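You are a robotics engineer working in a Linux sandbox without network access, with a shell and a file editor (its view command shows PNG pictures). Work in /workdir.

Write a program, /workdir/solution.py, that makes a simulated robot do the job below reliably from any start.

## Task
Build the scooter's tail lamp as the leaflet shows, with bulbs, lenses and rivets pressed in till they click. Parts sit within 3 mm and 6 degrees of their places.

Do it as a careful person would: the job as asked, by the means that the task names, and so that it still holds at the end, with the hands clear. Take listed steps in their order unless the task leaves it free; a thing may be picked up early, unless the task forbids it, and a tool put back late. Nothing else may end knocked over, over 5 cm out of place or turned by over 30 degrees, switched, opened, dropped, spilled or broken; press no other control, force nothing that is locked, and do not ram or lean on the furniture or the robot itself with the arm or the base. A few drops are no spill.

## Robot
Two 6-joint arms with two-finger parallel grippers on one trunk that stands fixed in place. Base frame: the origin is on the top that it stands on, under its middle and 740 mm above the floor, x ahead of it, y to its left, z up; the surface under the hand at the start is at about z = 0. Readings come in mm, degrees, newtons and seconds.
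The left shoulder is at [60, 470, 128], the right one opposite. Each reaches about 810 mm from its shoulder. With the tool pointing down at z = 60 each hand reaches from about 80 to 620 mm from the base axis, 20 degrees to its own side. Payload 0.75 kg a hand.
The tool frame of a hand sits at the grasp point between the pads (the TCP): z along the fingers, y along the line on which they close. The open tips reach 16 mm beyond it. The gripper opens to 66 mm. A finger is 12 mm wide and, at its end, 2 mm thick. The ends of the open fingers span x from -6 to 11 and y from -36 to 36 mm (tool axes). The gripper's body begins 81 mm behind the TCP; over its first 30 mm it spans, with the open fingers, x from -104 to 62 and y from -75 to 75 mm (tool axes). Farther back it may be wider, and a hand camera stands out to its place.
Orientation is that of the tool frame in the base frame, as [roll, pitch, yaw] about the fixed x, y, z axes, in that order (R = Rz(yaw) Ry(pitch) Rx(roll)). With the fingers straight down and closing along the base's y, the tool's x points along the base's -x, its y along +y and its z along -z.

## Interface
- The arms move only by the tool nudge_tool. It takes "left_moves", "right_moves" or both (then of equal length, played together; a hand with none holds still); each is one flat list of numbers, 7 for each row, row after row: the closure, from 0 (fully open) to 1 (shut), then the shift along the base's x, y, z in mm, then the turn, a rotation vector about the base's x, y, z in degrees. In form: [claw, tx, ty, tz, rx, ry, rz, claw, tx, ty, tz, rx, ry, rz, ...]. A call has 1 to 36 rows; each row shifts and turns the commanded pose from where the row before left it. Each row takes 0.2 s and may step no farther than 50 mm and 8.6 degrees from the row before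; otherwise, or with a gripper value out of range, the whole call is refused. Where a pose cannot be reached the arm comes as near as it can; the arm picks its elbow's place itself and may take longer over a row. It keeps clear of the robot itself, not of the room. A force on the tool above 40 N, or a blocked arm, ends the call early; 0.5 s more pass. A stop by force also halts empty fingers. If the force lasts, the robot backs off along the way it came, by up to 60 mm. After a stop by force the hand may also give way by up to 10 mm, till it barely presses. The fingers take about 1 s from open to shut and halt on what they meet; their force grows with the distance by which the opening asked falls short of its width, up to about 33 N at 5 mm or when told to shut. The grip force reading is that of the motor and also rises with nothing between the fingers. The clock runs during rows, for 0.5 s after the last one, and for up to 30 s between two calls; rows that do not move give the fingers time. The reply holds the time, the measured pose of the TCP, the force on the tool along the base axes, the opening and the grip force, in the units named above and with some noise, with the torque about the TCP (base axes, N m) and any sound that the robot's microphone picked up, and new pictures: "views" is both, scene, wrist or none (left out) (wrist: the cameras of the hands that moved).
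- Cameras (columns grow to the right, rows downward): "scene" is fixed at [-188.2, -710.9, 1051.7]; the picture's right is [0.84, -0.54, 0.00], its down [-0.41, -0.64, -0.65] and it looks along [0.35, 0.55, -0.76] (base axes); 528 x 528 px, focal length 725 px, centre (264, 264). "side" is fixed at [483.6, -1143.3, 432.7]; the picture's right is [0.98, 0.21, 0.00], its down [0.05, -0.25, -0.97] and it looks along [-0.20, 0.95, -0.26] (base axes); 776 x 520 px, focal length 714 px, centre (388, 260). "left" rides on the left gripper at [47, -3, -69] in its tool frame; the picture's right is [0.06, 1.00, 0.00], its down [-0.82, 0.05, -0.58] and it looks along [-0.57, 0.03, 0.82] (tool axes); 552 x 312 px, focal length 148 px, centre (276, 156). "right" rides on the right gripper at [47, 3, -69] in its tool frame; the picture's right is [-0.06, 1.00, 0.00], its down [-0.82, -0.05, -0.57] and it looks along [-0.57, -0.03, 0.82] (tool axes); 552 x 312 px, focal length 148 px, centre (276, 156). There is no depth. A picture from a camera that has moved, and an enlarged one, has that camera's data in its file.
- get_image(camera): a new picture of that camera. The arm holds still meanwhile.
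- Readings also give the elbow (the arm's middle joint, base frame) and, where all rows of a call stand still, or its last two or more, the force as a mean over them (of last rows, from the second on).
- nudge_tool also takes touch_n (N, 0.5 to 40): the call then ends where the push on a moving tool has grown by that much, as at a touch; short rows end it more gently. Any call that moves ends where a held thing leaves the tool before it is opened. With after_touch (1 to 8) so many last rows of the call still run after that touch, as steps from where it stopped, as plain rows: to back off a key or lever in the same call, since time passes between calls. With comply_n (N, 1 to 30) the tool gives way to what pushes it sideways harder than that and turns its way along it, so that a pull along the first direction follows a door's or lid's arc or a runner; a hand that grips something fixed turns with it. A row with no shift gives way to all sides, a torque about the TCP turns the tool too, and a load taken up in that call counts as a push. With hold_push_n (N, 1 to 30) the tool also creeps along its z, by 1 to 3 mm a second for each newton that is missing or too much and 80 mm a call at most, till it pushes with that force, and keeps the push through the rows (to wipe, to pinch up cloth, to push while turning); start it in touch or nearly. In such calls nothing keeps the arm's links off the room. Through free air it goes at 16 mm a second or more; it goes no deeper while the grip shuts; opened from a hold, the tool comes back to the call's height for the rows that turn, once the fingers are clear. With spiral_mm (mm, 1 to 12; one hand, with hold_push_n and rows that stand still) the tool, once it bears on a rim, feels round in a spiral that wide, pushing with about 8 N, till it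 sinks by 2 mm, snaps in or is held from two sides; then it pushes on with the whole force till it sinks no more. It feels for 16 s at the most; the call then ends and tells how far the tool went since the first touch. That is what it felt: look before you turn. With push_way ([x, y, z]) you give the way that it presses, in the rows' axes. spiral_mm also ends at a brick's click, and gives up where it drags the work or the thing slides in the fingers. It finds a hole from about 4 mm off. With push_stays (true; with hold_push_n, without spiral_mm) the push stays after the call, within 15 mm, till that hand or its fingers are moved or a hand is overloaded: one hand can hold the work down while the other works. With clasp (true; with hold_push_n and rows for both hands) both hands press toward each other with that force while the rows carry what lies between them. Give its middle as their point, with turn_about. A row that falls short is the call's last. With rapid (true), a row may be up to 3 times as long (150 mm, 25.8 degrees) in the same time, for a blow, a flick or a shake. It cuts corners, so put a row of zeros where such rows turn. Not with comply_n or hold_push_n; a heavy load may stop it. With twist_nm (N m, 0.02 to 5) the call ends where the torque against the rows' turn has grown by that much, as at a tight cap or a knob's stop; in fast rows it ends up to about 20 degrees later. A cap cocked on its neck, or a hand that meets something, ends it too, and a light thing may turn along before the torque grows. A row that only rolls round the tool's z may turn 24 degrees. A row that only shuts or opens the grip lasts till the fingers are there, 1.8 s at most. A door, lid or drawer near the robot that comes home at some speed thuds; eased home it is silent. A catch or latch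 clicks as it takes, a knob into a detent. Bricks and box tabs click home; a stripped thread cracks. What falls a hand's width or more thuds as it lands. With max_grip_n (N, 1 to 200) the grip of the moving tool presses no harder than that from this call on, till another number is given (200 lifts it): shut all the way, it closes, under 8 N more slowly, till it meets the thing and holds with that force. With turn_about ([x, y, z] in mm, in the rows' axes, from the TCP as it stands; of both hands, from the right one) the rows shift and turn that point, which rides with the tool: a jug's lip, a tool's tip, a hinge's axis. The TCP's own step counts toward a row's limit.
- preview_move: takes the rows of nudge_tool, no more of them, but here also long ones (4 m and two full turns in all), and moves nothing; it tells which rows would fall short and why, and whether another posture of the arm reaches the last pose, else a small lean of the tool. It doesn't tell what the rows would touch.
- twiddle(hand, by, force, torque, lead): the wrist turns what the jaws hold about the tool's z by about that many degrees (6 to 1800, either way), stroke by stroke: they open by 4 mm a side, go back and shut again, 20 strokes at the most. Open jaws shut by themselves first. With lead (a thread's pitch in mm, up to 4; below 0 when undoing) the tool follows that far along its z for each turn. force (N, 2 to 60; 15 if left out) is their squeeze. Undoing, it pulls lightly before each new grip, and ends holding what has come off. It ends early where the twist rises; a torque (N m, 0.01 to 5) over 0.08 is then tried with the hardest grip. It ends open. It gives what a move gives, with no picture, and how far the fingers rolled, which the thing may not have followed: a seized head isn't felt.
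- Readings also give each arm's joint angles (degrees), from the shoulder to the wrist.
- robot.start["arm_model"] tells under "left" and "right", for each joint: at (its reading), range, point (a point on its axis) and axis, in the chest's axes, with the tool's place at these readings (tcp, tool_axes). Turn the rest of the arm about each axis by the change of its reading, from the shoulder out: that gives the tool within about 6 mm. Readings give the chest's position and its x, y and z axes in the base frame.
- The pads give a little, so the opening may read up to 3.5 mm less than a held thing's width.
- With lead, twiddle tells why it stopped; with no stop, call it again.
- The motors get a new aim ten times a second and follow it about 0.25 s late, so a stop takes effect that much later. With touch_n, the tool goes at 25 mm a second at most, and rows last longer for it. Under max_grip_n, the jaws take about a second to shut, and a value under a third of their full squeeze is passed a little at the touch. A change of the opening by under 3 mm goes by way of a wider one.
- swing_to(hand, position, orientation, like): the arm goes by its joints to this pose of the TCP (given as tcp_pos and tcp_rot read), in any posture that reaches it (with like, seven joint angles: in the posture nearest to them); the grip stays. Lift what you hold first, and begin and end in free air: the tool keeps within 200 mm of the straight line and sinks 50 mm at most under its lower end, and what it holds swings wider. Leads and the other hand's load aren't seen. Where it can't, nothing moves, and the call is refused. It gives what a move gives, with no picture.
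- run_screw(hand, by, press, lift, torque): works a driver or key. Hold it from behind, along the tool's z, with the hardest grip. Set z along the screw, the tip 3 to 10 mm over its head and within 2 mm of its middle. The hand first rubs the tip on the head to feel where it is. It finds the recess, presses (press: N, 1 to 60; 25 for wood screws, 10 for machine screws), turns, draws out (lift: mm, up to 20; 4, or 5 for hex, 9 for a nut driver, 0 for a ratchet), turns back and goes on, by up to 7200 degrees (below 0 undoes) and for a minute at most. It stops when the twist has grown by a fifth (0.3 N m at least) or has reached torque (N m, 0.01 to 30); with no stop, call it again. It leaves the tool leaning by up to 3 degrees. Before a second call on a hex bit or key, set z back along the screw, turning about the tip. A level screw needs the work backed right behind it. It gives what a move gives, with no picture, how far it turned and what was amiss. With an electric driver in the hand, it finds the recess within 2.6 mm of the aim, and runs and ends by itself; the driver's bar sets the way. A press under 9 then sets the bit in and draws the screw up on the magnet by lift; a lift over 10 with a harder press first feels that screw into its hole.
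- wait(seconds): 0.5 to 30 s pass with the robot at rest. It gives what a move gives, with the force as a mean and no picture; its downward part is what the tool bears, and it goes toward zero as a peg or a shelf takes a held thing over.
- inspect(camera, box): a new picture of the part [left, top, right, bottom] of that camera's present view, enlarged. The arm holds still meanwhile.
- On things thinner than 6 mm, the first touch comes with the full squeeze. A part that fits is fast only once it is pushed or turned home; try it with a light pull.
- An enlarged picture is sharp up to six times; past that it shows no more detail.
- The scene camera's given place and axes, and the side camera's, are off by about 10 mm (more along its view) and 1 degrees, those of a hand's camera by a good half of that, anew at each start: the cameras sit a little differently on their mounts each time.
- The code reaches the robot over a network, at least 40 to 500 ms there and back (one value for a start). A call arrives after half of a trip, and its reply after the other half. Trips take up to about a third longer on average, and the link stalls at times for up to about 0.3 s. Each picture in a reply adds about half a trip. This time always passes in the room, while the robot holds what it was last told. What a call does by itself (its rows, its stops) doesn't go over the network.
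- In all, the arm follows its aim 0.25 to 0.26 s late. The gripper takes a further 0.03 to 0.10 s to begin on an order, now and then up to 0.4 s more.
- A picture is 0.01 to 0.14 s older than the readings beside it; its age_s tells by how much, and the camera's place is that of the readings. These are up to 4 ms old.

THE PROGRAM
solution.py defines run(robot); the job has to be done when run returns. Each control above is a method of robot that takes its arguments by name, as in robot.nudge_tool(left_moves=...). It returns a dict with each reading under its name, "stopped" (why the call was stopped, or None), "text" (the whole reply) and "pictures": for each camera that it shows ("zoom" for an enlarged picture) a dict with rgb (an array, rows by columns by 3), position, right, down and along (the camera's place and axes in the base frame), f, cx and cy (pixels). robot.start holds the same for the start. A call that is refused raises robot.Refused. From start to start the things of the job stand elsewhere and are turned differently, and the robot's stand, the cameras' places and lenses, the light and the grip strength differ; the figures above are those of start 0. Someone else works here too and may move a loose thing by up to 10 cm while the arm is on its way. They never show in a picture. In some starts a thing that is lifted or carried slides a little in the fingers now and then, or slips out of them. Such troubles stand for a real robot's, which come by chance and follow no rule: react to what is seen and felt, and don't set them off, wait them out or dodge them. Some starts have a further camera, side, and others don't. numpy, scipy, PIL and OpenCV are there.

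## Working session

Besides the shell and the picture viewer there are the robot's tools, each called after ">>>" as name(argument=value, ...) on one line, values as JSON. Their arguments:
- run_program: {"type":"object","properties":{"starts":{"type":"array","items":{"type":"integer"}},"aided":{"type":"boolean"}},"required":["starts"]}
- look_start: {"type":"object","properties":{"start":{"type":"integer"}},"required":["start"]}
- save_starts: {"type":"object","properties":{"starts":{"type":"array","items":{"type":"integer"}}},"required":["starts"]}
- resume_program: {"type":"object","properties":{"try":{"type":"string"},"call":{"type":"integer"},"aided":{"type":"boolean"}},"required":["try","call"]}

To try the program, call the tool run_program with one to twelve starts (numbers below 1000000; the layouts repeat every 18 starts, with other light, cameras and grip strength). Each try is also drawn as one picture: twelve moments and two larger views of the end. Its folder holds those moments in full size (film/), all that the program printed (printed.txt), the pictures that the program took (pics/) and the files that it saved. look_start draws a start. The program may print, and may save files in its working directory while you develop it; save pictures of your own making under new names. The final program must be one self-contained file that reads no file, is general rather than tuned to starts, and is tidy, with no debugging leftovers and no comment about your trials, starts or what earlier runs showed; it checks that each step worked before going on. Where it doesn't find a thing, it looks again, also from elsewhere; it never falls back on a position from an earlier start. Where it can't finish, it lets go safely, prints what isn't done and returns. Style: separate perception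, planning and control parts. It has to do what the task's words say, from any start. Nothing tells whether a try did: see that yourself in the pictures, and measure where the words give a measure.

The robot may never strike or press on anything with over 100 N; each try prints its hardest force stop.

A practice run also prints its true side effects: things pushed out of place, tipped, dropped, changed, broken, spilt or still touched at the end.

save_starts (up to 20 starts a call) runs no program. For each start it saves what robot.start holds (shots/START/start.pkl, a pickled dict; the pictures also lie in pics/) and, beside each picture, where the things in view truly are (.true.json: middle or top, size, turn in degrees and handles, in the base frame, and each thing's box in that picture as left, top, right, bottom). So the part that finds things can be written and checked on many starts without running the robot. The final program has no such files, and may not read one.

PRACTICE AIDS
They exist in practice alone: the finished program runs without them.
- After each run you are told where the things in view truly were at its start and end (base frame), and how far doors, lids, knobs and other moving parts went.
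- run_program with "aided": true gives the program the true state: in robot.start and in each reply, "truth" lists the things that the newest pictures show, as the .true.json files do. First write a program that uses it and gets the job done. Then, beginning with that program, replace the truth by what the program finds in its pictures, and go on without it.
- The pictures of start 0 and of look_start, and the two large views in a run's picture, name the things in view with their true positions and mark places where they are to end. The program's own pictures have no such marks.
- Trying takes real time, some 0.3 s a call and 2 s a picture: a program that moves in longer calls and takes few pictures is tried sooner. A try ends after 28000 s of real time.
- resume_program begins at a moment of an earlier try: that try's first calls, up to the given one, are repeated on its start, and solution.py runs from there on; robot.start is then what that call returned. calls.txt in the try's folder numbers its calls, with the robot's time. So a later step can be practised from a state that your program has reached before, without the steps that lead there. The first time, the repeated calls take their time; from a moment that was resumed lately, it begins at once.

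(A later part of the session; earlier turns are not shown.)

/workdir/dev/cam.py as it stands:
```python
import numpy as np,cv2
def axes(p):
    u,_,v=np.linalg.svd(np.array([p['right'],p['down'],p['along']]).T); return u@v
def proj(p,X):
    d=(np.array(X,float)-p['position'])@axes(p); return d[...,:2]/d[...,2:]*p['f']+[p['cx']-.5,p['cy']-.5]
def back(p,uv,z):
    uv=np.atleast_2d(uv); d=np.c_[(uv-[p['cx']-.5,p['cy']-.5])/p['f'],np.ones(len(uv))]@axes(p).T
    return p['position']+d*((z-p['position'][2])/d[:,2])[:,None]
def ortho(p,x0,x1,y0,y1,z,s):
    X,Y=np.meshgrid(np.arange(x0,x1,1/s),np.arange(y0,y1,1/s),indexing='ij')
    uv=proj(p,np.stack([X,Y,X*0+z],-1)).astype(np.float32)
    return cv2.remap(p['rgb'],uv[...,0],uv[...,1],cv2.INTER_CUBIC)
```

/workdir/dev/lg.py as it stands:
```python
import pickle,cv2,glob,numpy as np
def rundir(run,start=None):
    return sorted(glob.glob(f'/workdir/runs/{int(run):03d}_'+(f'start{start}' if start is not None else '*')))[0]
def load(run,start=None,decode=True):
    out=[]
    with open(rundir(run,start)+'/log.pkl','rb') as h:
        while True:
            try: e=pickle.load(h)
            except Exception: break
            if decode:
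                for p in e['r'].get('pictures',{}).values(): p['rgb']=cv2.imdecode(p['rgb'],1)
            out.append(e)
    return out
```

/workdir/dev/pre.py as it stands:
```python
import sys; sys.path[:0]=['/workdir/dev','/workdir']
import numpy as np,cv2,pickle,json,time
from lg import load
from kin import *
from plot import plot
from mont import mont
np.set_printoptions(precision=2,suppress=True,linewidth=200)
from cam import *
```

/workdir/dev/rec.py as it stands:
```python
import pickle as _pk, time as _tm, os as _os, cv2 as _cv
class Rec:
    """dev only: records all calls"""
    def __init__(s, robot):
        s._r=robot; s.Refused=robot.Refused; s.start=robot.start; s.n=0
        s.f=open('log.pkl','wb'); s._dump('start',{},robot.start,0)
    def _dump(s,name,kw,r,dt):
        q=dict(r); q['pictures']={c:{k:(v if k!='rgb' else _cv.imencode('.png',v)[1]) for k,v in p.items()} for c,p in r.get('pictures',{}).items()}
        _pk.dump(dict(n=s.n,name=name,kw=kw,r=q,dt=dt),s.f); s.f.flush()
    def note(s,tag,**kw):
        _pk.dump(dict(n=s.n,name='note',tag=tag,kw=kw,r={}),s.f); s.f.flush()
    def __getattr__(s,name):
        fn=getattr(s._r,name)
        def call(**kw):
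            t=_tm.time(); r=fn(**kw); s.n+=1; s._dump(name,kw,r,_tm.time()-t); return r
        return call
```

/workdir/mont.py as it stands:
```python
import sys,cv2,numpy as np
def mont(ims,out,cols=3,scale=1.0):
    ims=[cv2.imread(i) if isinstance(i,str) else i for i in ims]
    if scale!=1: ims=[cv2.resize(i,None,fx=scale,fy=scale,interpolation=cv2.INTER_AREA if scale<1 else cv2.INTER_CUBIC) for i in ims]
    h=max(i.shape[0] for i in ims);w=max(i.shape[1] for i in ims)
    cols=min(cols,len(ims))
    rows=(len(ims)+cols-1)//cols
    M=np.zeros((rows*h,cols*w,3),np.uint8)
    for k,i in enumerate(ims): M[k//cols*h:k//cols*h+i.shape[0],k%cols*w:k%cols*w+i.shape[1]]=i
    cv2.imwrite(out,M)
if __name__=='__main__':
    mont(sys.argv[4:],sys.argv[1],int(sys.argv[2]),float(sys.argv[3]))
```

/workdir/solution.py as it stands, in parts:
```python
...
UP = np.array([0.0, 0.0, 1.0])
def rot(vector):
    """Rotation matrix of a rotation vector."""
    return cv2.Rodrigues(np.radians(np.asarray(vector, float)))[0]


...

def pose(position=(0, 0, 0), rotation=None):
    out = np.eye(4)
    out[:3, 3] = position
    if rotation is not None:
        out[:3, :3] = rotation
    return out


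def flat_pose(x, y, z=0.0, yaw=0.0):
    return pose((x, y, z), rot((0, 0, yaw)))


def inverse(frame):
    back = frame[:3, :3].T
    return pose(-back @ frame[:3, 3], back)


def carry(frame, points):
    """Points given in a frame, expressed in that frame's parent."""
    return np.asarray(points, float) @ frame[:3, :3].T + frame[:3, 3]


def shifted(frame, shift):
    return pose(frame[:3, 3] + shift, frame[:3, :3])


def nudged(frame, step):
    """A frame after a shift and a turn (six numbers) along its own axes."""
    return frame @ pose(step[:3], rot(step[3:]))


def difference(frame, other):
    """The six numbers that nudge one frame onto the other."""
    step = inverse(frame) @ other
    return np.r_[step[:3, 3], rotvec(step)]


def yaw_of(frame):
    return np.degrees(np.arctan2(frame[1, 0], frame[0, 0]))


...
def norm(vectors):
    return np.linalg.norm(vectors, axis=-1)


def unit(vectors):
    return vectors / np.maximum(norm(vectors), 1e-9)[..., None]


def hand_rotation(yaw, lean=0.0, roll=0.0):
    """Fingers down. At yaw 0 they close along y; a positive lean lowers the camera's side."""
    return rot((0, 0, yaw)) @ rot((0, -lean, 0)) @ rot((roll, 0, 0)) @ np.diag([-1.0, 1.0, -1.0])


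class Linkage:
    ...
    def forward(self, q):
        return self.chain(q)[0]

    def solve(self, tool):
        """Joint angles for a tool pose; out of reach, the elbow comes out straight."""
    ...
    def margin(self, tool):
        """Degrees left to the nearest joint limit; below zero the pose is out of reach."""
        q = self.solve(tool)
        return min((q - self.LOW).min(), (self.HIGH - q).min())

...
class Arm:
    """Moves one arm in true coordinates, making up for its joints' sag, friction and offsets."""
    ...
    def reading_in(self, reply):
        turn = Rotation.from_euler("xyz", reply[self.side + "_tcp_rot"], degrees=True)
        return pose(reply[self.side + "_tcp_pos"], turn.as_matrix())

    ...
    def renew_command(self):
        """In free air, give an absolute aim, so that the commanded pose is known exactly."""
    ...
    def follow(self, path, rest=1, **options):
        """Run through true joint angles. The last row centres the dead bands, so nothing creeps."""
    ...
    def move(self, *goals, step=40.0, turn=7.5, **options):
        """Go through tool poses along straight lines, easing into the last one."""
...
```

View /workdir/v/a.png

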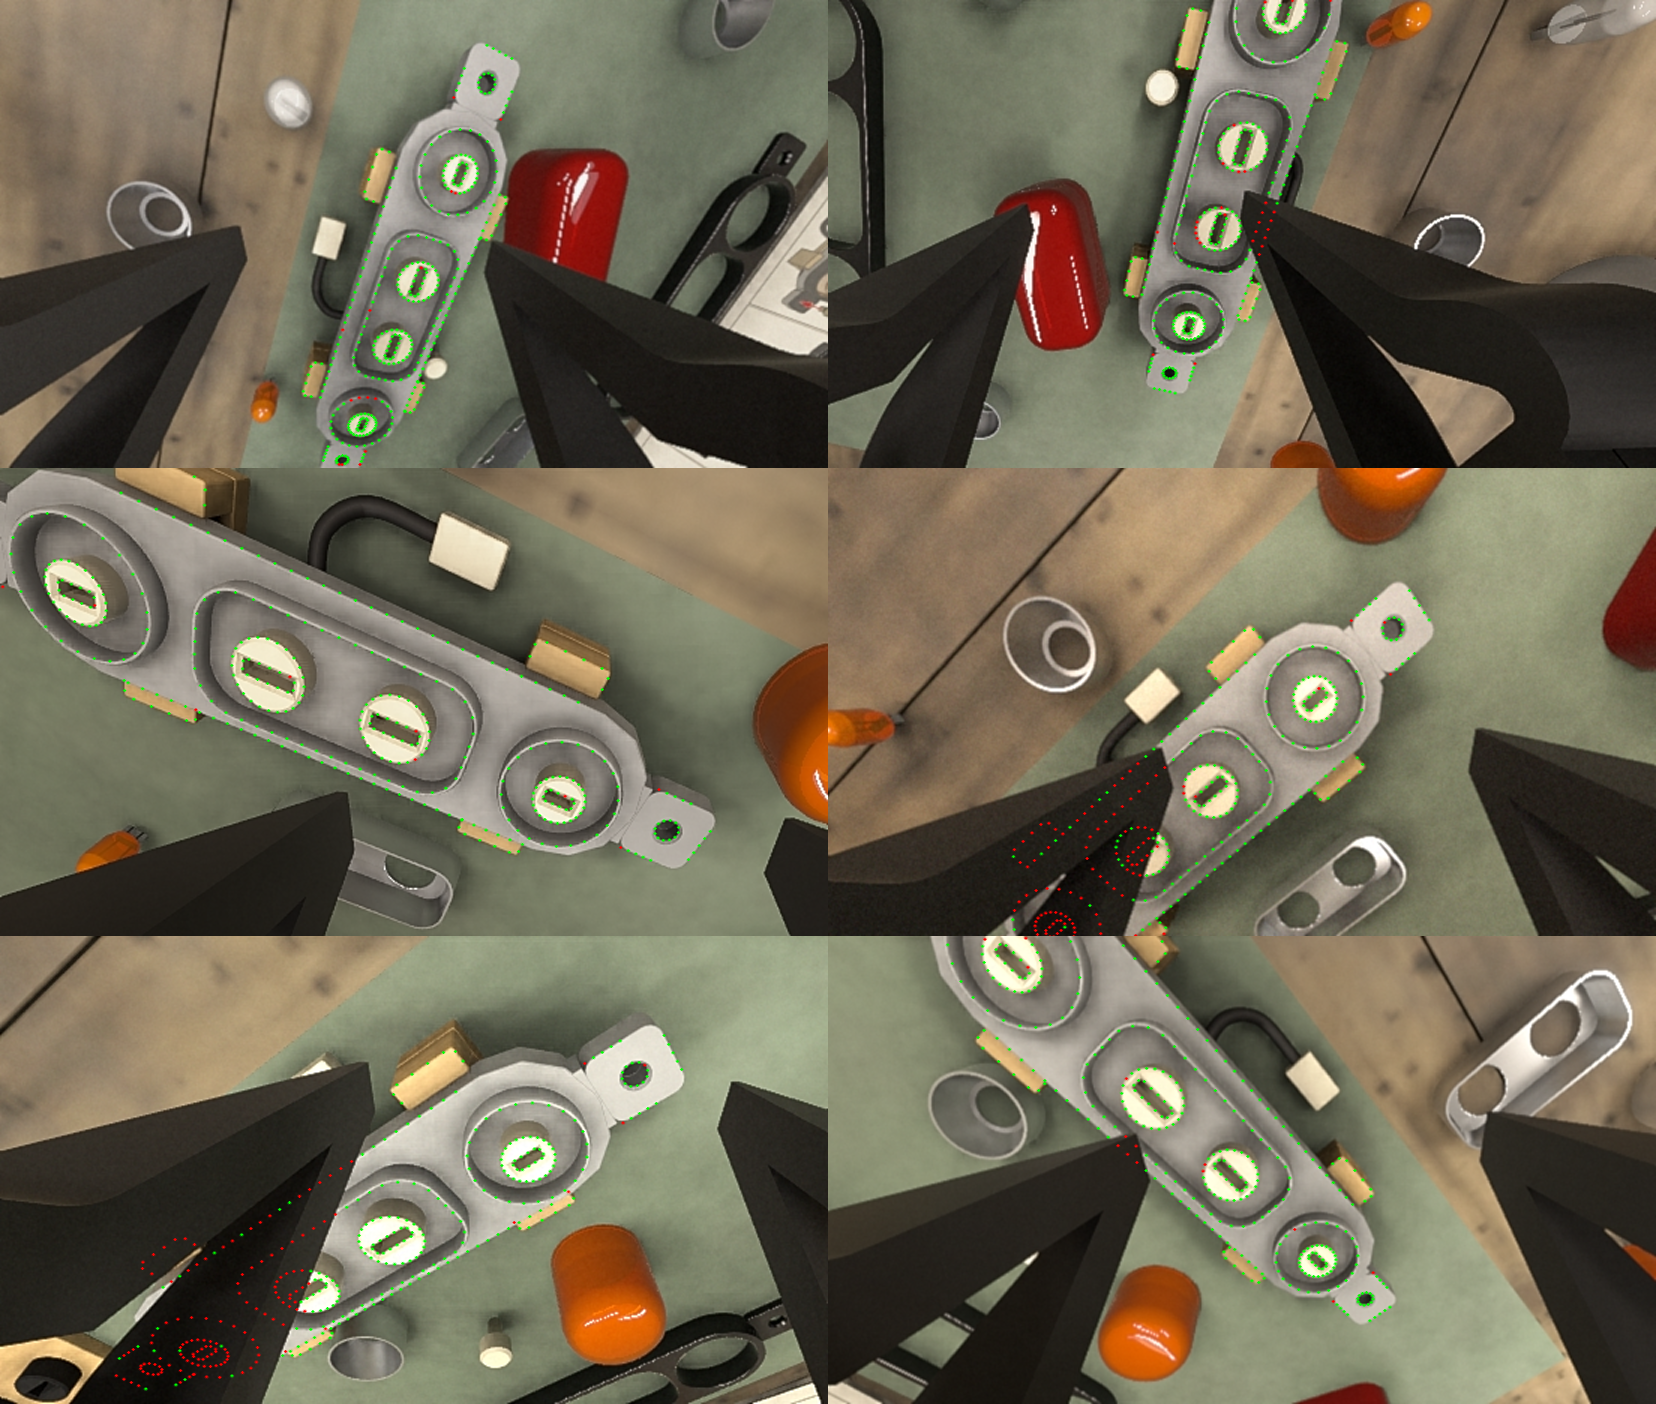

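View /workdir/v/b.png

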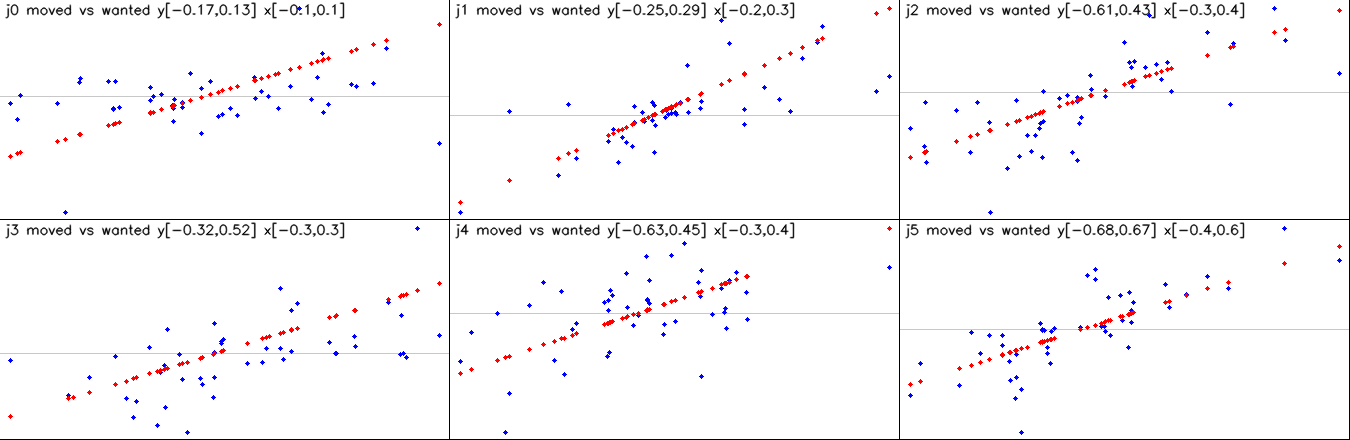

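```bash
cd /workdir; cat > src/b_shapes.py <<'E'
BRIGHT = np.array([1.0, 1.0, 1.0]) / 3      # how log colour changes from outside an edge to inside
DARK = -BRIGHT
ORANGE = np.array([0.3, 0.0, -0.3])
RED = np.array([0.3, -0.15, -0.15])
ANY = np.zeros(3)


@dataclass
class Edges:
    """Points on a thing's visible edges."""
    points: np.ndarray
    along: np.ndarray
    outward: np.ndarray
    contrast: np.ndarray

    def __getitem__(self, keep):
        return Edges(self.points[keep], self.along[keep], self.outward[keep], self.contrast[keep])

    def __len__(self):
        return len(self.points)

    @staticmethod
    def joined(pieces):
        return Edges(*(np.vstack([getattr(piece, name) for piece in pieces])
                       for name in ("points", "along", "outward", "contrast")))


def loop(radius, z, half=(0.0, 0.0), at=(0.0, 0.0), contrast=ANY, spacing=3.0):
    """A level rounded rectangle: a rectangle of that half size, grown by the radius."""
    points, outward = [], []
    if radius:
        count = 4 * max(3, round(np.pi * radius / 2 / spacing))
        turn = (np.arange(count) + 0.5) * 2 * np.pi / count
        outward.append(np.c_[np.cos(turn), np.sin(turn)])
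        points.append(np.sign(outward[0]) * half + radius * outward[0])
    for axis in (0, 1):
        count = int(np.ceil(2 * half[axis] / spacing))
        run = np.outer(((np.arange(count) + 0.5) / max(count, 1) * 2 - 1) * half[axis], np.eye(2)[axis])
        for side in (1, -1):
            outward.append(np.tile(side * np.eye(2)[1 - axis], (count, 1)))
            points.append(run + outward[-1] * (half[1 - axis] + radius))
    points, outward = np.vstack(points) + at, np.vstack(outward)
    outward = np.c_[outward, np.zeros(len(points))]
    return Edges(np.c_[points, np.full(len(points), z)], np.cross(UP, outward), outward,
                 np.tile(contrast, (len(points), 1)))


class Housing:
    """The lamp's housing in its jig. Its x runs lengthwise; z = 0 is the bench."""
    DECK, RIM, SOCKET_TOP, JIG = 32.5, 41.0, 44.0, 25.4
    STOP_AT, INDICATOR_AT, RIVET_AT = 20.0, 76.0, 117.0

    def __init__(self):
        pieces = [loop(13.2, self.RIM, (29.85, 5.85), contrast=DARK, spacing=5)]
        flanks = loop(0, self.DECK, (72, 27.95), spacing=5)
        pieces.append(flanks[flanks.outward[:, 0] == 0])
        for end in (1, -1):
            stop, indicator, rivet = ((end * u, 0) for u in (self.STOP_AT, self.INDICATOR_AT, self.RIVET_AT))
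            tab = loop(4.5, self.DECK, (8.4, 8.4), rivet)
            pieces += [loop(11.0, self.SOCKET_TOP - 1.1, at=stop, contrast=BRIGHT),
                       loop(8.5, self.SOCKET_TOP - 1.1, at=indicator, contrast=BRIGHT, spacing=2.3),
                       loop(0, self.SOCKET_TOP - 1.4, (7.8, 2.5), stop, DARK),
                       loop(0, self.SOCKET_TOP - 1.4, (5.0, 2.2), indicator, DARK),
                       loop(19.05, self.RIM, at=indicator, contrast=DARK, spacing=5),
                       loop(4.1, self.DECK - 0.6, at=rivet, contrast=DARK, spacing=1.6),
                       tab[tab.outward[:, 0] * end > -0.1]]
            for side in (1, -1):
                block = loop(0, self.JIG, (12.4, 4), (end * 62.5, side * 33.9), BRIGHT, 4)
                pieces.append(block[block.outward[:, 1] * side > -0.5])
        self.lines = Edges.joined(pieces)
        self.corners = np.array([(u, v, self.DECK) for u in (-131, 131) for v in (-16, 16)]
                                + [(u, v, self.JIG) for u in (-76, 76) for v in (-39, 39)], float)

    def edges(self, eye):
        return self.lines


HOUSING = Housing()


E
cat > src/d_vision.py <<'E'
# =============================================================================
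# Perception
# =============================================================================

class View:
    """A picture with its camera's true pose."""

    def __init__(self, picture, camera):
        self.rgb = picture["rgb"]
        self.logs = cv2.GaussianBlur(np.log(self.rgb.astype(np.float32) + 20), (0, 0), 0.6)
        self.smooth = cv2.GaussianBlur(self.rgb.astype(np.float32), (0, 0), 0.6)
        self.f = picture["f"]
        self.centre = np.array([picture["cx"], picture["cy"]]) - 0.5
        self.camera = camera
        self.clear = np.zeros(self.rgb.shape[:2], np.uint8)
        self.clear[2:-2, 2:-2] = 1

    @property
    def eye(self):
        return self.camera[:3, 3]

    def project(self, points):
        local = (points - self.eye) @ self.camera[:3, :3]
        return local[..., :2] / np.maximum(local[..., 2:], 1.0) * self.f + self.centre

    def pixels_per_mm(self, point):
        return self.f / max((point - self.eye) @ self.camera[:3, 2], 1.0)

    def hide(self, points, margin=2):
        """Leave out what lies behind a convex body."""
        hull = cv2.convexHull(np.clip(self.project(points), -2e4, 2e4).round().astype(np.int32))
        cv2.fillConvexPoly(self.clear, hull, 0)
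        cv2.polylines(self.clear, [hull], True, 0, 2 * margin + 1)

    def shows(self, pixels):
        height, width = self.clear.shape
        return self.clear[np.clip(pixels[..., 1].round(), 0, height - 1).astype(int),
                          np.clip(pixels[..., 0].round(), 0, width - 1).astype(int)] > 0

    def plan(self, low, high, z, image=None):
        """The picture laid on a level plane, one pixel a millimetre, and where it is valid."""
        x, y = np.meshgrid(np.arange(low[0], high[0]), np.arange(low[1], high[1]), indexing="ij")
        pixels = self.project(np.dstack([x, y, np.full(x.shape, z)]))
        return sample(self.logs if image is None else image, pixels), self.shows(pixels)

    def trace(self, edges, frame):
        """Where edges lie in the picture, and their outward directions there."""
        pixels = self.project(carry(frame, edges.points))
        along = self.project(carry(frame, edges.points + 0.05 * edges.along)) - pixels
        outward = self.project(carry(frame, edges.points + 0.05 * edges.outward)) - pixels
        normals = unit(along[:, ::-1] * (1, -1))
        return pixels, normals * np.where((normals * outward).sum(1) < 0, -1, 1)[:, None]

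    def nearest_edges(self, pixels, normals, contrast, reach):
        """How far along each normal the picture has a fitting edge, and whether it has one."""
        steps = np.arange(-np.ceil(reach) - 1, np.ceil(reach) + 1.1, 0.5)
        lines = pixels[:, None] + normals[:, None] * steps[:, None]
        sideways = (normals[:, ::-1] * (1, -1))[:, None]
        profile = sum(sample(self.smooth, lines + k * sideways) for k in (-1.2, 0, 1.2)) / 3
        drop = (profile[:, :-2] - profile[:, 2:]) / (profile.mean(1, keepdims=True) + 20)
        strength, steps = edge_strength(drop, contrast[:, None]), steps[2:-2]
        before, here, after = strength[:, :-2], strength[:, 1:-1], strength[:, 2:]
        peaks = np.where((here >= before) & (here >= after) & (here > 0.025), here, 0)
        best = (np.sqrt(peaks) * np.exp(-0.5 * (steps / reach) ** 2)).argmax(1)
        a, b, c = (values[np.arange(len(best)), best] for values in (before, here, after))
        found = peaks.max(1) > 0
        offsets = np.where(found, steps[best] + 0.25 * (a - c) / np.minimum(a - 2 * b + c, -1e-6), 0)
        return offsets, found & self.shows(pixels + normals * offsets[:, None])


def sample(image, pixels):
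    pixels = pixels.astype(np.float32)
    return cv2.remap(image, pixels[..., 0], pixels[..., 1], cv2.INTER_LINEAR, borderMode=cv2.BORDER_REPLICATE)


def edge_strength(drop, contrast):
    """How well a fall in log colour across an edge agrees with the expected contrast."""
    grey = drop @ BRIGHT
    any_kind = np.sqrt(np.maximum(9 * ((drop * drop) @ BRIGHT) - 8 * grey * grey, 0))
    return np.where(contrast.any(-1), np.einsum("...k,...k->...", drop, contrast), any_kind)


@dataclass
class Fit:
    frame: np.ndarray
    support: float            # the share of the edges in view that the pictures bear out
    shown: float              # the share of the edges that is in view
    information: np.ndarray   # inverse covariance of a nudge of the frame


def fit_edges(shape, views, guess, spread, reach, start=None):
    """Lay a shape's edges on the pictures'. The pose lies within the spread (six numbers) of the guess."""
    frame = guess if start is None else start
    prior = np.diag(1 / np.square(spread))
    for share in (1.0, 1.0, 0.6, 0.35, 0.2, 0.0, 0.0):
        slopes, gaps, weights, scales, total = [], [], [], [], 0
        for view in views:
            edges = shape.edges(carry(inverse(frame), view.eye))
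            pixels, normals = view.trace(edges, frame)
            keep = view.shows(pixels)
            total += len(edges)
            if not keep.any():
                continue
            edges, pixels, normals = edges[keep], pixels[keep], normals[keep]
            zoom = view.pixels_per_mm(frame[:3, 3])
            window = max(2.0, 0.5 * zoom, share * reach * zoom)
            offsets, found = view.nearest_edges(pixels, normals, edges.contrast, window)
            moved = [view.project(carry(nudged(frame, step), edges.points)) for step in np.eye(6) * 1e-3]
            slopes.append(((np.array(moved) - pixels) * normals).sum(2).T * 1e3)
            gaps.append(offsets)
            weights.append(found)
            scales.append(np.full(len(edges), window / 2))
        if not slopes:
            return Fit(frame, 0.0, 0.0, prior)
        slopes, gaps, found, scales = (np.concatenate(v) for v in (slopes, gaps, weights, scales))
        pull, step = difference(frame, guess), np.zeros(6)
        for widen in (3, 2, 1, 1, 1):
            misfit = (gaps - slopes @ step) / scales
            weight = found / (1 + (misfit / widen) ** 2) ** 2 / scales ** 2
            information = slopes.T @ (slopes * weight[:, None]) + prior
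            step = np.linalg.solve(information, slopes.T @ (weight * gaps) + prior @ pull)
        frame = nudged(frame, step)
    return Fit(frame, np.mean(found & (abs(misfit) < 1)), len(gaps) / total, information)


def peaks_of(image, apart, most):
    """The highest local maxima, as rows and columns."""
    spots = np.argwhere((image == cv2.dilate(image, np.ones((2 * apart + 1,) * 2, np.uint8))) & (image > 0))
    return spots[np.argsort(-image[spots[:, 0], spots[:, 1]])[:most]]


def find_housing(view):
    """Look for four bright sockets in a row and fit the housing to them."""
    low = view.eye[:2] - 320
    plan, valid = view.plan(low, low + 640, Housing.SOCKET_TOP)
    bright = plan.min(2)
    spots = (cv2.GaussianBlur(bright, (0, 0), 6) - cv2.GaussianBlur(bright, (0, 0), 13)) * valid
    peaks = peaks_of(spots, 10, 60)
    inner = (1 - Housing.STOP_AT / Housing.INDICATOR_AT) / 2
    rows = []
    for a in peaks:
        for b in peaks:
            scale = norm(b - a) / (2 * Housing.INDICATOR_AT)
            if tuple(b[::-1]) > tuple(a[::-1]) and 0.85 < scale < 1.15:
                on, off = ([spots[tuple(np.round(a + (b - a) * s).astype(int))] for s in shares]
                           for shares in ((0, inner, 1 - inner, 1), (0.12, 0.25, 0.5, 0.75, 0.88)))
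                rows.append((min(on) - max(off), scale, low + (a + b) / 2, b - a))
    best = Fit(pose(), 0.0, 0.0, np.eye(6))
    for _, scale, middle, way in sorted(rows, key=lambda row: -row[0])[:3]:
        top = view.eye + (np.r_[middle, Housing.SOCKET_TOP] - view.eye) / scale
        guess = flat_pose(*(top - Housing.SOCKET_TOP * UP), np.degrees(np.arctan2(way[1], way[0])))
        for reach in (4.0, 3.0):
            fit = fit_edges(HOUSING, [view], guess, (10, 10, 20, 6, 6, 6), reach)
            guess = fit.frame
        best = max(best, fit, key=lambda f: f.support)
        if best.support > 0.7:
            break
    return best


class HandCamera:
    """Takes pictures with a hand's camera and says where it truly was."""

    SIGHT = rot((0, 9, 0))[:, 2]      # the middle of the field that the fingers leave free, in tool axes

    def __init__(self, robot, arm):
        self.robot, self.arm = robot, arm
        self.whole = robot.start["pictures"][arm.side]
        self.pairs = []
        self.note_given_place(robot.start)
        self.mount = self.given_mount

    @staticmethod
    def given_pose(picture):
        u, _, v = np.linalg.svd(np.array([picture["right"], picture["down"], picture["along"]]).T)
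        return pose(picture["position"], u @ v)

    def note_given_place(self, reply):
        """Learn how the place that comes with a picture follows from the tool's reading."""
        self.pairs.append((self.arm.reading_in(reply), self.given_pose(reply["pictures"][self.arm.side])))
        terms = np.vstack([np.c_[tool[:3, :3], np.eye(3)] for tool, _ in self.pairs] + [0.1 * np.eye(6)[3:]])
        gaps = np.concatenate([(camera - tool)[:3, 3] for tool, camera in self.pairs] + [np.zeros(3)])
        solution = np.linalg.lstsq(terms, gaps, rcond=None)[0]
        turns = Rotation.from_matrix([(inverse(tool) @ camera)[:3, :3] for tool, camera in self.pairs])
        self.given_mount, self.given_shift = pose(solution[:3], turns.mean().as_matrix()), solution[3:]

    def motors_at(self, picture):
        camera = shifted(self.given_pose(picture), -self.given_shift)
        return self.arm.links.solve(camera @ inverse(self.given_mount))

    def view_of(self, picture):
        tool = self.arm.links.forward(self.motors_at(picture) + self.arm.offsets)
        view = View(picture, tool @ self.mount)
        view.tool, view.picture = tool, picture
        for finger in Hand.fingers(self.arm.width):
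            view.hide(carry(tool, finger))
        return view

    def look(self, points, margin=10.0):
        """An enlarged picture of these points."""
        whole = View(self.whole, self.arm.tool @ self.mount)
        size = np.array(whole.clear.shape[::-1], float)
        pixels = np.clip(whole.project(points), 0, size)
        low, high = pixels.min(0), pixels.max(0)
        extent = high - low + 2 * margin * whole.pixels_per_mm(points.mean(0))
        box = size * np.clip((extent / size).max(), 1 / 6, 0.9)
        corner = np.clip((low + high - box) / 2, 0, size - box)
        return self.look_at_box(np.r_[corner, np.minimum(corner + box, size)])

    def look_at_box(self, box):
        reply = self.robot.inspect(camera=self.arm.side, box=[float(v) for v in box])
        return self.view_of(reply["pictures"]["zoom"])

    def watching(self, target, distance, rotation):
        """The tool pose that has a target in the middle of the free field."""
        return pose(target - rotation @ (self.SIGHT * distance + self.mount[:3, 3]), rotation)


class Calibration:
    """Finds the joints' offsets, the cameras' mounts and the housing's pose from pictures of the housing."""

    SPREAD = np.r_[1.0, 0.6, 0.6, 2.5, 2.0, 1.5, 6.0, 6.0, 6.0, 0.5, 0.5, 0.5]
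    PLAY = np.diag(np.square([0.15, 0.15, 0.2, 0.06, 0.06, 0.06]))

    def __init__(self, cameras):
        self.cameras = cameras
        self.sightings = []
        self.values = None
        self.housing = None

    def add(self, camera, view, fit):
        weight = np.linalg.cholesky(np.linalg.inv(np.linalg.inv(fit.information) + self.PLAY)).T
        self.sightings.append((camera, view.picture, inverse(view.camera) @ fit.frame, weight))
        if self.values is None:
            self.values = np.r_[np.zeros(12 * len(self.cameras)), fit.frame[:2, 3], 0.0, yaw_of(fit.frame)]
        motors = [camera.motors_at(picture) for camera, picture, _, _ in self.sightings]
        self.values = least_squares(self._misfit, self.values, args=(motors,), loss="soft_l1", f_scale=2.5,
                                    x_scale="jac", max_nfev=25, ftol=1e-4).x
        self._apply(self.values)

    def count(self, camera):
        return sum(sighting[0] is camera for sighting in self.sightings)

    def _apply(self, values):
        for camera, own in zip(self.cameras, values[:-4].reshape(-1, 12)):
            camera.arm.offsets, camera.mount = own[:6], nudged(camera.given_mount, own[6:])
        self.housing = flat_pose(*values[-4:])

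    def _misfit(self, values, motors):
        self._apply(values)
        terms = [(values[:-4].reshape(-1, 12) / self.SPREAD).ravel(), values[-2:-1] / 1.0]
        for (camera, _, seen, weight), q in zip(self.sightings, motors):
            tool = camera.arm.links.forward(q + camera.arm.offsets)
            terms.append(weight @ difference(tool @ camera.mount @ seen, self.housing))
        return np.concatenate(terms)


E
cat > dev/e4.py <<'E'
class Hand:
    @staticmethod
    def fingers(w): return [np.array([(x,s*(w/2+y),z) for x,y,z in [(-6,0,16),(8,0,16),(-6,3,16),(8,3,16),(-15,0,-50),(15,0,-50),(-15,30,-50),(15,30,-50)]]) for s in(1,-1)]
CAL=[(240,0,0,0),(200,-30,15,0),(210,-60,0,0),(200,-125,10,-12),(190,-180,10,15),(150,-10,28,0),(200,45,5,-10),(280,0,5,-35),(140,0,0,-8)]
def calibrate(robot,arms,cams):
    cal=Calibration(cams)
    for a in arms: a.renew_command(); a.move(pose([280,a.sign*330,240],hand_rotation(-a.sign*20)))
    for a,c in zip(arms,cams):
        for d,yaw,lean,roll in CAL:
            t=np.r_[270,-20,40.] if cal.housing is None else carry(cal.housing,[0,0,40])
            G=c.watching(t,d,hand_rotation(yaw*a.sign,lean,roll*a.sign))
            if a.links.margin(G)<0: print('skip',d,yaw); continue
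            r=a.move(G,views='wrist'); c.note_given_place(r)
            v=c.look_at_box([92,0,460,208]) if cal.housing is None else c.look(carry(cal.housing,HOUSING.corners),25 if cal.count(c)<2 else 6)
            f=find_housing(v)
            if f.support>.6: cal.add(c,v,f)
            robot.note('cal',sup=f.support,shown=f.shown,pred=difference(f.frame,cal.housing),z=G[2,3])
        a.move(pose([280,a.sign*330,240],hand_rotation(-a.sign*20)))
    robot.note('calres',values=cal.values,res=cal._misfit(cal.values,[c.motors_at(p) for c,p,_,_ in cal.sightings]))
    return cal
def nv(robot,tag,v,**kw): robot.note('view',what=tag,camera=v.camera,tool=v.tool,**kw)
E
cat > dev/e4b.py <<'E'
def run(robot):
    robot=Rec(robot); arms=L,R=[Arm(robot,s) for s in('left','right')]; cams=CL,CR=[HandCamera(robot,a) for a in arms]
    cal=calibrate(robot,arms,cams)
    T={}
    for t in robot.start['truth']: T.setdefault(t['name'],[]).append(t)
    def shots(a,c,t,yaws,near=110):
        p=np.array(t['centre']); box=carry(flat_pose(*p,t['yaw']),np.array([(i,j,k) for i in(-.5,.5) for j in(-.5,.5) for k in(-.5,.5)])*t['size'])
        for yaw,lean,back,z in yaws:
            Q=hand_rotation(yaw,lean); G=pose(np.r_[p[:2],z]-rot((0,0,yaw))[:,0]*back,Q)
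            if a.links.margin(G)<0: print('skip',t['name'],yaw); continue
            a.move(shifted(a.tool,UP*30),shifted(G,UP*30),G); nv(robot,'part',c.look(box,2),truth=t)
    shots(R,CR,T['long reflector'][0],[(0,0,-47,80),(0,25,70,75),(75,25,90,75)])
    shots(R,CR,T['round reflector'][0],[(90,0,-47,80),(90,25,70,75)])
    shots(R,CR,T['clear stop bulb'][1],[(127,25,80,70),(217,25,80,70),(170,10,10,70)])
    shots(R,CR,T['orange indicator bulb'][0],[(131,15,70,70),(221,25,80,70),(170,10,10,70)])
    shots(R,CR,T['push rivet'][1],[(20,25,80,55),(20,0,-30,60)])
    shots(R,CR,T['black lamp surround'][0],[(60,25,10,170),(20,30,90,110)])
    R.move(shifted(R.tool,UP*50),pose([280,-330,240],hand_rotation(20)))
    shots(L,CL,T['red lens'][0],[(-68,25,110,75),(22,25,110,85),(-68,5,-40,110)])
    shots(L,CL,T['orange lens'][0],[(-60,25,110,70),(-60,0,-47,100)])
    L.move(shifted(L.tool,UP*80),pose([300,110,190],hand_rotation(-90,45)))
    X=np.array([300,-90,150.])
    for yaw,claws in((90,(0,.15,.3,.45,.6,.7,.8,.9,1)),(0,(1,))):
        R.move(pose(X,hand_rotation(yaw)))
        for c in claws:
            R.claw=c; r=R.follow([R.motors+R.offsets],rest=4); print(c,R.width,r['right_gripper_force'])
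            if c in(0,1): nv(robot,'hand',CL.look(np.array([X+UP*10]),30),T=R.tool,w=R.width)
            if c==claws[0]: nv(robot,'hand',CL.look(np.array([X,X+UP*230]),20),T=R.tool,w=R.width)
            if c in(0,.45): nv(robot,'own',CR.look_at_box([138,70,414,226]),w=R.width)
E
cat src/[a-d]_*.py dev/rec.py dev/e4.py dev/e4b.py > solution.py
```

```text
(no output)
```

>>> run_program(starts=[1], aided=true)

```text
start 1: the program crashed; ended at 14 s after 6 calls; force stops 0; side effects: none; picture: runs/006_start1/film.png
truly, at the start (base frame, mm): long reflector middle [397.0, -145.0, 10.0], turned -105.0 degrees; round reflector middle [131.0, -33.0, 10.0], turned 60.0 degrees; round reflector middle [385.0, 161.0, 10.0], turned -62.0 degrees; black lamp surround middle [493.0, 6.0, 7.0], turned 90.0 degrees; clear stop bulb middle [181.0, 38.0, 21.0], turned -15.0 degrees; clear stop bulb middle [120.0, -148.0, 21.0], turned -143.0 degrees; orange indicator bulb middle [156.0, -300.0, 19.0], turned 131.0 degrees; orange indicator bulb middle [205.0, -128.0, 19.0], turned -138.0 degrees; red lens middle [343.0, 26.0, 24.0], turned -68.0 degrees; orange lens middle [270.0, 240.0, 24.0], turned -57.0 degrees; orange lens middle [136.0, 160.0, 24.0], turned -66.0 degrees; push rivet middle [305.0, -80.0, 12.0], turned 46.0 degrees; push rivet middle [456.0, -287.0, 12.0], turned -27.0 degrees; large lapped valve middle [274.0, -405.0, 40.0], turned -90.0 degrees; bulb board middle [304.0, -255.0, 10.0], turned -90.0 degrees; small lapped valve middle [274.0, -465.0, 40.0], turned -90.0 degrees
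truly, at the end (base frame, mm): long reflector middle [397.0, -145.0, 10.0], turned -105.0 degrees; round reflector middle [131.0, -33.0, 10.0], turned 60.0 degrees; round reflector middle [385.0, 161.0, 10.0], turned -62.0 degrees; black lamp surround middle [493.0, 6.0, 7.0], turned 90.0 degrees; clear stop bulb middle [181.0, 38.0, 21.0], turned -15.0 degrees; clear stop bulb middle [120.0, -148.0, 21.0], turned -143.0 degrees; orange indicator bulb middle [156.0, -300.0, 19.0], turned 131.0 degrees; orange indicator bulb middle [205.0, -128.0, 19.0], turned -138.0 degrees; red lens middle [343.0, 26.0, 24.0], turned -68.0 degrees; orange lens middle [270.0, 240.0, 24.0], turned -57.0 degrees; orange lens middle [136.0, 160.0, 24.0], turned -66.0 degrees; push rivet middle [305.0, -80.0, 12.0], turned 46.0 degrees; push rivet middle [456.0, -287.0, 12.0], turned -27.0 degrees; large lapped valve middle [274.0, -405.0, 40.0], turned -90.0 degrees; small lapped valve middle [274.0, -465.0, 40.0], turned -90.0 degrees; hollow dowel middle [225.0, -405.0, 18.0], turned -90.0 degrees
skip 240 0
Traceback (most recent call last):
  File "solution.py", line 651, in run
    cal=calibrate(robot,arms,cams)
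  File "solution.py", line 644, in calibrate
    robot.note('cal',sup=f.support,shown=f.shown,pred=difference(f.frame,cal.housing),z=G[2,3])
                                                      ~~~~~~~~~~^^^^^^^^^^^^^^^^^^^^^
  File "solution.py", line 65, in difference
    step = inverse(frame) @ other
           ~~~~~~~~~~~~~~~^~~~~~~
ValueError: matmul: Input operand 1 does not have enough dimensions (has 0, gufunc core with signature (n?,k),(k,m?)->(n?,m?) requires 1)
```

```bash
cd /workdir; cat >> dev/pre.py <<'E'
def getviews(L,what=None):
    import solution as S
    out=[]
    for e in L:
        if e['name']=='inspect': p=e['r']['pictures']['zoom']
        if e.get('tag')=='view' and what in(None,e['kw']['what']):
            v=S.View(p,e['kw']['camera']); v.kw=e['kw']; v.tool=e['kw']['tool']; v.n=e['n']; out.append(v)
    return out
def big(v,s=1,gamma=1):
    return cv2.resize((255*(v.rgb[...,::-1]/255.)**gamma).astype(np.uint8),None,fx=s,fy=s,interpolation=cv2.INTER_CUBIC)
def dots(im,uv,s=1,col=(0,255,0),r=1):
    for u in np.atleast_2d(uv):
        if abs(u).max()<5000: cv2.circle(im,tuple(int(v) for v in np.round(((u+.5)*s-.5)*16)),int(r*16),col,-1,cv2.LINE_AA,4)
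    return im
E
cat > /tmp/a.py <<'E'
from pre import *
L=load(6)
for e in L:
    if e.get('tag')=='cal': k=e['kw']; print(round(k['sup'],2),round(k['shown'],2),k['pred'],round(k['z']))
    if e.get('tag')=='calres': print(e['kw']['values']); print(e['kw']['res'][25:].reshape(-1,6).std(0))
ims=[]
for v in getviews(L,'hand'):
    T=v.kw['T']; im=big(v,1.5,.6); ax=0 if abs(T[:3,0]@v.camera[:3,0])>.5 else 1; st=10 if v.f>400 else 25
    for i in range(-6,7):
        for k in range(-10,3): dots(im,v.project(T[:3,3]+T[:3,ax]*i*st+T[:3,2]*k*st),1.5,(0,0,255) if i>=0 else (255,255,0),3 if i==k==0 else 1)
    ims.append(im[::-1,::-1])
mont(ims,'v/a.png',2)
E
./py /tmp/a.py
```

```text
Traceback (most recent call last):
  File "/tmp/a.py", line 12, in <module>
    mont(ims,'v/a.png',2)
    ~~~~^^^^^^^^^^^^^^^^^
  File "/workdir/mont.py", line 5, in mont
    h=max(i.shape[0] for i in ims);w=max(i.shape[1] for i in ims)
ValueError: max() iterable argument is empty
```

```bash
cd /workdir; cat > /tmp/a.py <<'E'
from pre import *
import solution as S
from solution import *
for st in(1,14):
    L=load(4,st)
    class R: start=L[0]['r']
    C={s:HandCamera(R,Arm(R,s)) for s in('left','right')}
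    t=time.time(); F=[find_housing(C[e['kw']['camera']].view_of(e['r']['pictures']['zoom'])) for e in L if e['name']=='inspect']
    print(np.array([f.support for f in F]),(time.time()-t)/len(F))
L=load(6); v=C['left'].view_of(L[-1]['r']['pictures']['zoom']); f=find_housing(v); print(f.support,f.frame)
cv2.imwrite('v/a.png',dots(big(v),v.project(carry(f.frame,HOUSING.lines.points))))
for d,yaw,lean,roll in [(250,0,5,-18),(200,-30,15,0),(210,-60,10,0),(200,-125,10,12),(190,-180,10,15),(150,-10,28,0),(200,45,5,-15),(290,0,5,-35),(140,0,0,-8),(180,0,-15,-20)]:
    o=[]
    for c in C.values():
        for y in(-40,10):
            a=c.arm; G=c.watching(np.r_[270,y,40.],d,hand_rotation(yaw*a.sign,lean,roll*a.sign)); o.append(a.links.margin(G))
    print(d,yaw,np.array(o),G[:3,3],a.links.solve(G))
E
./py /tmp/a.py
```

```text
[0.22 0.15 0.21 0.2  0.18 0.21 0.15 0.18 0.2  0.18 0.18 0.18 0.23 0.18 0.95 0.14 0.26 0.22 0.22 0.18 0.98 0.25 0.26 0.28 0.21 0.19 0.15 0.17 0.17 0.2  0.19 0.2  0.24 0.97 0.12 0.18 0.2  0.17 0.2
 0.21] 0.25305649638175964
[0.17 0.13 0.24 0.18 0.99 0.99 0.14 0.16 1.   0.99 1.   0.99 0.18 0.2  0.98 0.14 0.21 0.22 0.17 0.99 0.19 0.2  0.19 0.13 0.18 0.25 0.17 0.22 0.19 0.19 0.2  0.99 0.21 0.2  0.17 0.23 0.19 0.18 0.97
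 0.17] 0.18622525334358214
0.2266355140186916 [[ -0.6   -0.8    0.07 436.91]
 [  0.79  -0.6   -0.14 -59.99]
 [  0.15  -0.03   0.99   5.56]
 [  0.     0.     0.     1.  ]]
250 0 [36.69 48.85 50.22 44.76] [342.02 -46.36 216.81] [53.74 29.16 58.76  6.9  74.72 52.14]
200 -30 [ 4.13 32.39 42.06 23.38] [307.88  30.58 185.7 ] [66.84 45.61 37.38 -8.96 84.97 36.68]
210 -60 [-14.    14.37  29.45  -3.54] [298.69  57.47 191.39] [ 66.01  59.29  10.46  -1.06 100.31   5.73]
200 -125 [27.42 43.54 49.79 39.73] [216.66  41.11 178.83] [ 72.82  36.27  54.37   0.4   73.78 -51.19]
190 -180 [42.22 49.38 46.63 48.15] [213.54 -19.9  167.66] [  64.85   27.85   69.97   15.88   73.09 -117.26]
150 -10 [30.97 41.44 46.62 37.15] [295.3   13.33 144.38] [ 72.98  38.85  59.87 -26.46  69.84  69.73]
200 45 [46.26 54.29 53.95 51.23] [293.71 -62.66 171.31] [ 64.17  24.77  73.33 -10.11  69.5  111.03]
290 0 [45.19 46.55 48.11 45.9 ] [ 347.52 -116.22  225.78] [41.2  12.38 84.9  27.   57.9  30.15]
140 0 [22.25 33.2  38.16 28.92] [339.95  -0.89 109.48] [57.61 47.08 48.47  4.38 77.71 56.93]
180 0 [24.62 33.42 37.53 29.96] [370.22 -28.61 119.59] [46.12 46.04 51.51 24.87 78.66 44.63]
```

View /workdir/v/a.png

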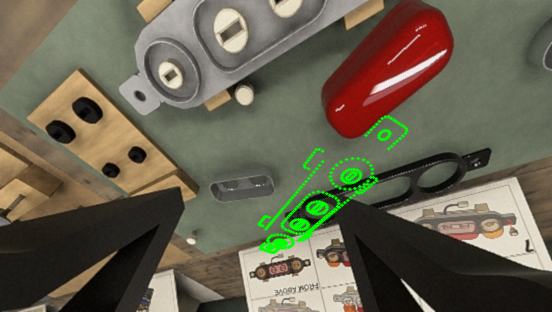

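```bash
cd /workdir; cat > dev/ed.py <<'E'
import glob
def rep(old,new,f=None):
    hits=[g for g in ([f] if f else sorted(glob.glob('/workdir/src/*.py'))) if old in open(g).read()]
    assert len(hits)==1,(hits,old[:70])
    s=open(hits[0]).read(); assert s.count(old)==1,(s.count(old),old[:70]); open(hits[0],'w').write(s.replace(old,new))
def between(a,b,new):
    hits=[g for g in sorted(glob.glob('/workdir/src/*.py')) if a in open(g).read()]
    assert len(hits)==1,(hits,a)
    s=open(hits[0]).read(); assert s.count(a)==1,a; i=s.index(a); j=s.index(b,i+len(a)) if b else len(s); open(hits[0],'w').write(s[:i]+new+s[j:])
E
./py - <<'E'
from ed import *
rep("rot((0, 9, 0))[:, 2] ","rot((0, -9, 0))[:, 2]")
rep("""    bright = plan.min(2)
    spots = (cv2.GaussianBlur(bright, (0, 0), 6) - cv2.GaussianBlur(bright, (0, 0), 13)) * valid
    peaks = peaks_of(spots, 10, 60)
""","""    bright = cv2.morphologyEx(plan.mean(2), cv2.MORPH_CLOSE, np.ones((7, 7), np.uint8))
    ring = cv2.circle(np.zeros((33, 33), np.uint8), (16, 16), 16, 1)
    around = cv2.dilate(cv2.GaussianBlur(plan.mean(2), (0, 0), 2), ring)
    spots = (cv2.GaussianBlur(bright, (0, 0), 3.5) - around) * valid
    peaks = peaks_of(cv2.GaussianBlur(np.maximum(spots, 0), (0, 0), 2), 10, 40)
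""")
rep("""                on, off = ([spots[tuple(np.round(a + (b - a) * s).astype(int))] for s in shares]
                           for shares in ((0, inner, 1 - inner, 1), (0.12, 0.25, 0.5, 0.75, 0.88)))
                rows.append((min(on) - max(off), scale, low + (a + b) / 2, b - a))
""","""                weakest = min(spots[tuple(np.round(a + (b - a) * s).astype(int))] for s in (0, inner, 1 - inner, 1))
                rows.append((weakest, scale, low + (a + b) / 2, b - a))
""")
import re
s=open('dev/e4.py').read(); s=re.sub(r'CAL=.*','CAL=[(260,0,5,-12),(200,-30,15,0),(220,-60,12,0),(200,-125,5,12),(190,-180,10,15),(150,-10,28,0),(200,45,0,-10),(290,0,5,-35),(140,0,0,-5),(180,0,-22,-15)]',s); open('dev/e4.py','w').write(s)
E
cat src/[a-d]_*.py dev/rec.py dev/e4.py dev/e4b.py > solution.py; sed -i 's/^for d,yaw,lean,roll in .*/for d,yaw,lean,roll in CAL:/; s/; print(f.support,f.frame)//' /tmp/a.py; ./py /tmp/a.py
```

```text
[0.29 0.18 0.23 0.99 0.97 0.97 0.14 0.13 0.97 0.96 0.12 0.97 0.23 0.98 0.96 0.19 0.24 0.98 0.17 0.99 0.98 0.17 1.   0.99 0.98 1.   0.22 0.19 0.99 0.36 0.18 0.32 0.98 0.97 0.98 1.   0.18 0.96 0.19
 0.95] 0.1565290629863739
[0.27 0.15 0.38 0.99 0.99 0.99 0.19 0.16 1.   0.99 0.11 0.99 0.2  0.22 0.98 0.2  0.99 0.26 0.15 0.99 0.92 0.19 0.37 0.21 0.26 0.99 0.33 0.16 0.99 0.23 0.29 0.99 0.98 0.9  0.26 0.84 0.23 0.19 0.17
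 0.2 ] 0.15659908652305604
260 0 [36.54 43.23 44.94 41.4 ] [261.27 -30.35 224.42] [65.17 27.08 59.35  0.58 80.6  64.61]
200 -30 [35.84 46.39 51.75 42.23] [255.53   0.36 169.5 ] [ 71.26  33.77  60.03 -10.18  75.04  42.94]
220 -60 [32.98 46.17 48.73 43.37] [262.11  -5.9  188.9 ] [67.04 32.63 57.62 -1.49 77.84  7.21]
200 -125 [37.27 47.42 53.21 43.98] [245.6   -0.22 167.96] [ 69.52  32.02  62.72  -2.86  72.58 -54.4 ]
190 -180 [36.23 43.04 39.9  42.23] [272.08 -19.9  157.33] [  58.35   33.77   62.92   16.69   75.98 -123.36]
150 -10 [34.16 43.82 48.76 39.76] [254.49   6.13 122.35] [ 77.48  36.24  68.44 -28.21  66.56  76.88]
200 45 [37.79 47.72 49.98 43.5 ] [265.16 -18.54 167.42] [ 67.07  32.5   61.68  -3.85  76.57 112.66]
290 0 [37.56 39.46 41.5  38.56] [ 257.13 -116.22  217.88] [52.6   1.09 99.08 22.19 50.56 41.31]
140 0 [24.83 35.6  40.63 31.3 ] [296.15   2.76 109.95] [62.59 44.7  52.29  2.35 78.58 62.21]
180 0 [22.45 32.45 36.97 28.55] [328.07 -19.5  130.64] [49.52 47.45 47.4  26.33 87.84 50.81]
```

>>> run_program(starts=[1], aided=true)

```text
start 1: the program ran to its end; ended at 250 s after 105 calls; force stops 0; side effects: none; picture: runs/007_start1/film.png
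truly, at the start (base frame, mm): long reflector middle [397.0, -145.0, 10.0], turned -105.0 degrees; round reflector middle [131.0, -33.0, 10.0], turned 60.0 degrees; round reflector middle [385.0, 161.0, 10.0], turned -62.0 degrees; black lamp surround middle [493.0, 6.0, 7.0], turned 90.0 degrees; clear stop bulb middle [181.0, 38.0, 21.0], turned -15.0 degrees; clear stop bulb middle [120.0, -148.0, 21.0], turned -143.0 degrees; orange indicator bulb middle [156.0, -300.0, 19.0], turned 131.0 degrees; orange indicator bulb middle [205.0, -128.0, 19.0], turned -138.0 degrees; red lens middle [343.0, 26.0, 24.0], turned -68.0 degrees; orange lens middle [270.0, 240.0, 24.0], turned -57.0 degrees; orange lens middle [136.0, 160.0, 24.0], turned -66.0 degrees; push rivet middle [305.0, -80.0, 12.0], turned 46.0 degrees; push rivet middle [456.0, -287.0, 12.0], turned -27.0 degrees; large lapped valve middle [274.0, -405.0, 40.0], turned -90.0 degrees; bulb board middle [304.0, -255.0, 10.0], turned -90.0 degrees; small lapped valve middle [274.0, -465.0, 40.0], turned -90.0 degrees
truly, at the end (base frame, mm): long reflector middle [397.0, -145.0, 10.0], turned -105.0 degrees; round reflector middle [131.0, -33.0, 10.0], turned 60.0 degrees; round reflector middle [385.0, 161.0, 10.0], turned -62.0 degrees; black lamp surround middle [493.0, 6.0, 7.0], turned 90.0 degrees; clear stop bulb middle [181.0, 38.0, 21.0], turned -15.0 degrees; clear stop bulb middle [120.0, -148.0, 21.0], turned -143.0 degrees; orange indicator bulb middle [156.0, -300.0, 19.0], turned 131.0 degrees; orange indicator bulb middle [205.0, -128.0, 19.0], turned -138.0 degrees; red lens middle [343.0, 26.0, 24.0], turned -68.0 degrees; orange lens middle [270.0, 240.0, 24.0], turned -57.0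 degrees; orange lens middle [136.0, 160.0, 24.0], turned -66.0 degrees; push rivet middle [305.0, -80.0, 12.0], turned 46.0 degrees; push rivet middle [456.0, -287.0, 12.0], turned -27.0 degrees; bulb board middle [304.0, -255.0, 10.0], turned -90.0 degrees; large lapped valve middle [274.0, -405.0, 40.0], turned -90.0 degrees; tail lamp leaflet middle [636.0, -40.0, 133.0], turned -90.0 degrees
skip orange indicator bulb 221
0 66.0 0.0
0.15 56.0 0.0
0.3 46.0 0.1
0.45 36.0 0.0
0.6 26.0 0.0
0.7 20.0 0.0
0.8 12.8 0.0
0.9 6.0 0.1
1 0.0 23.0
1 0.0 22.6
```

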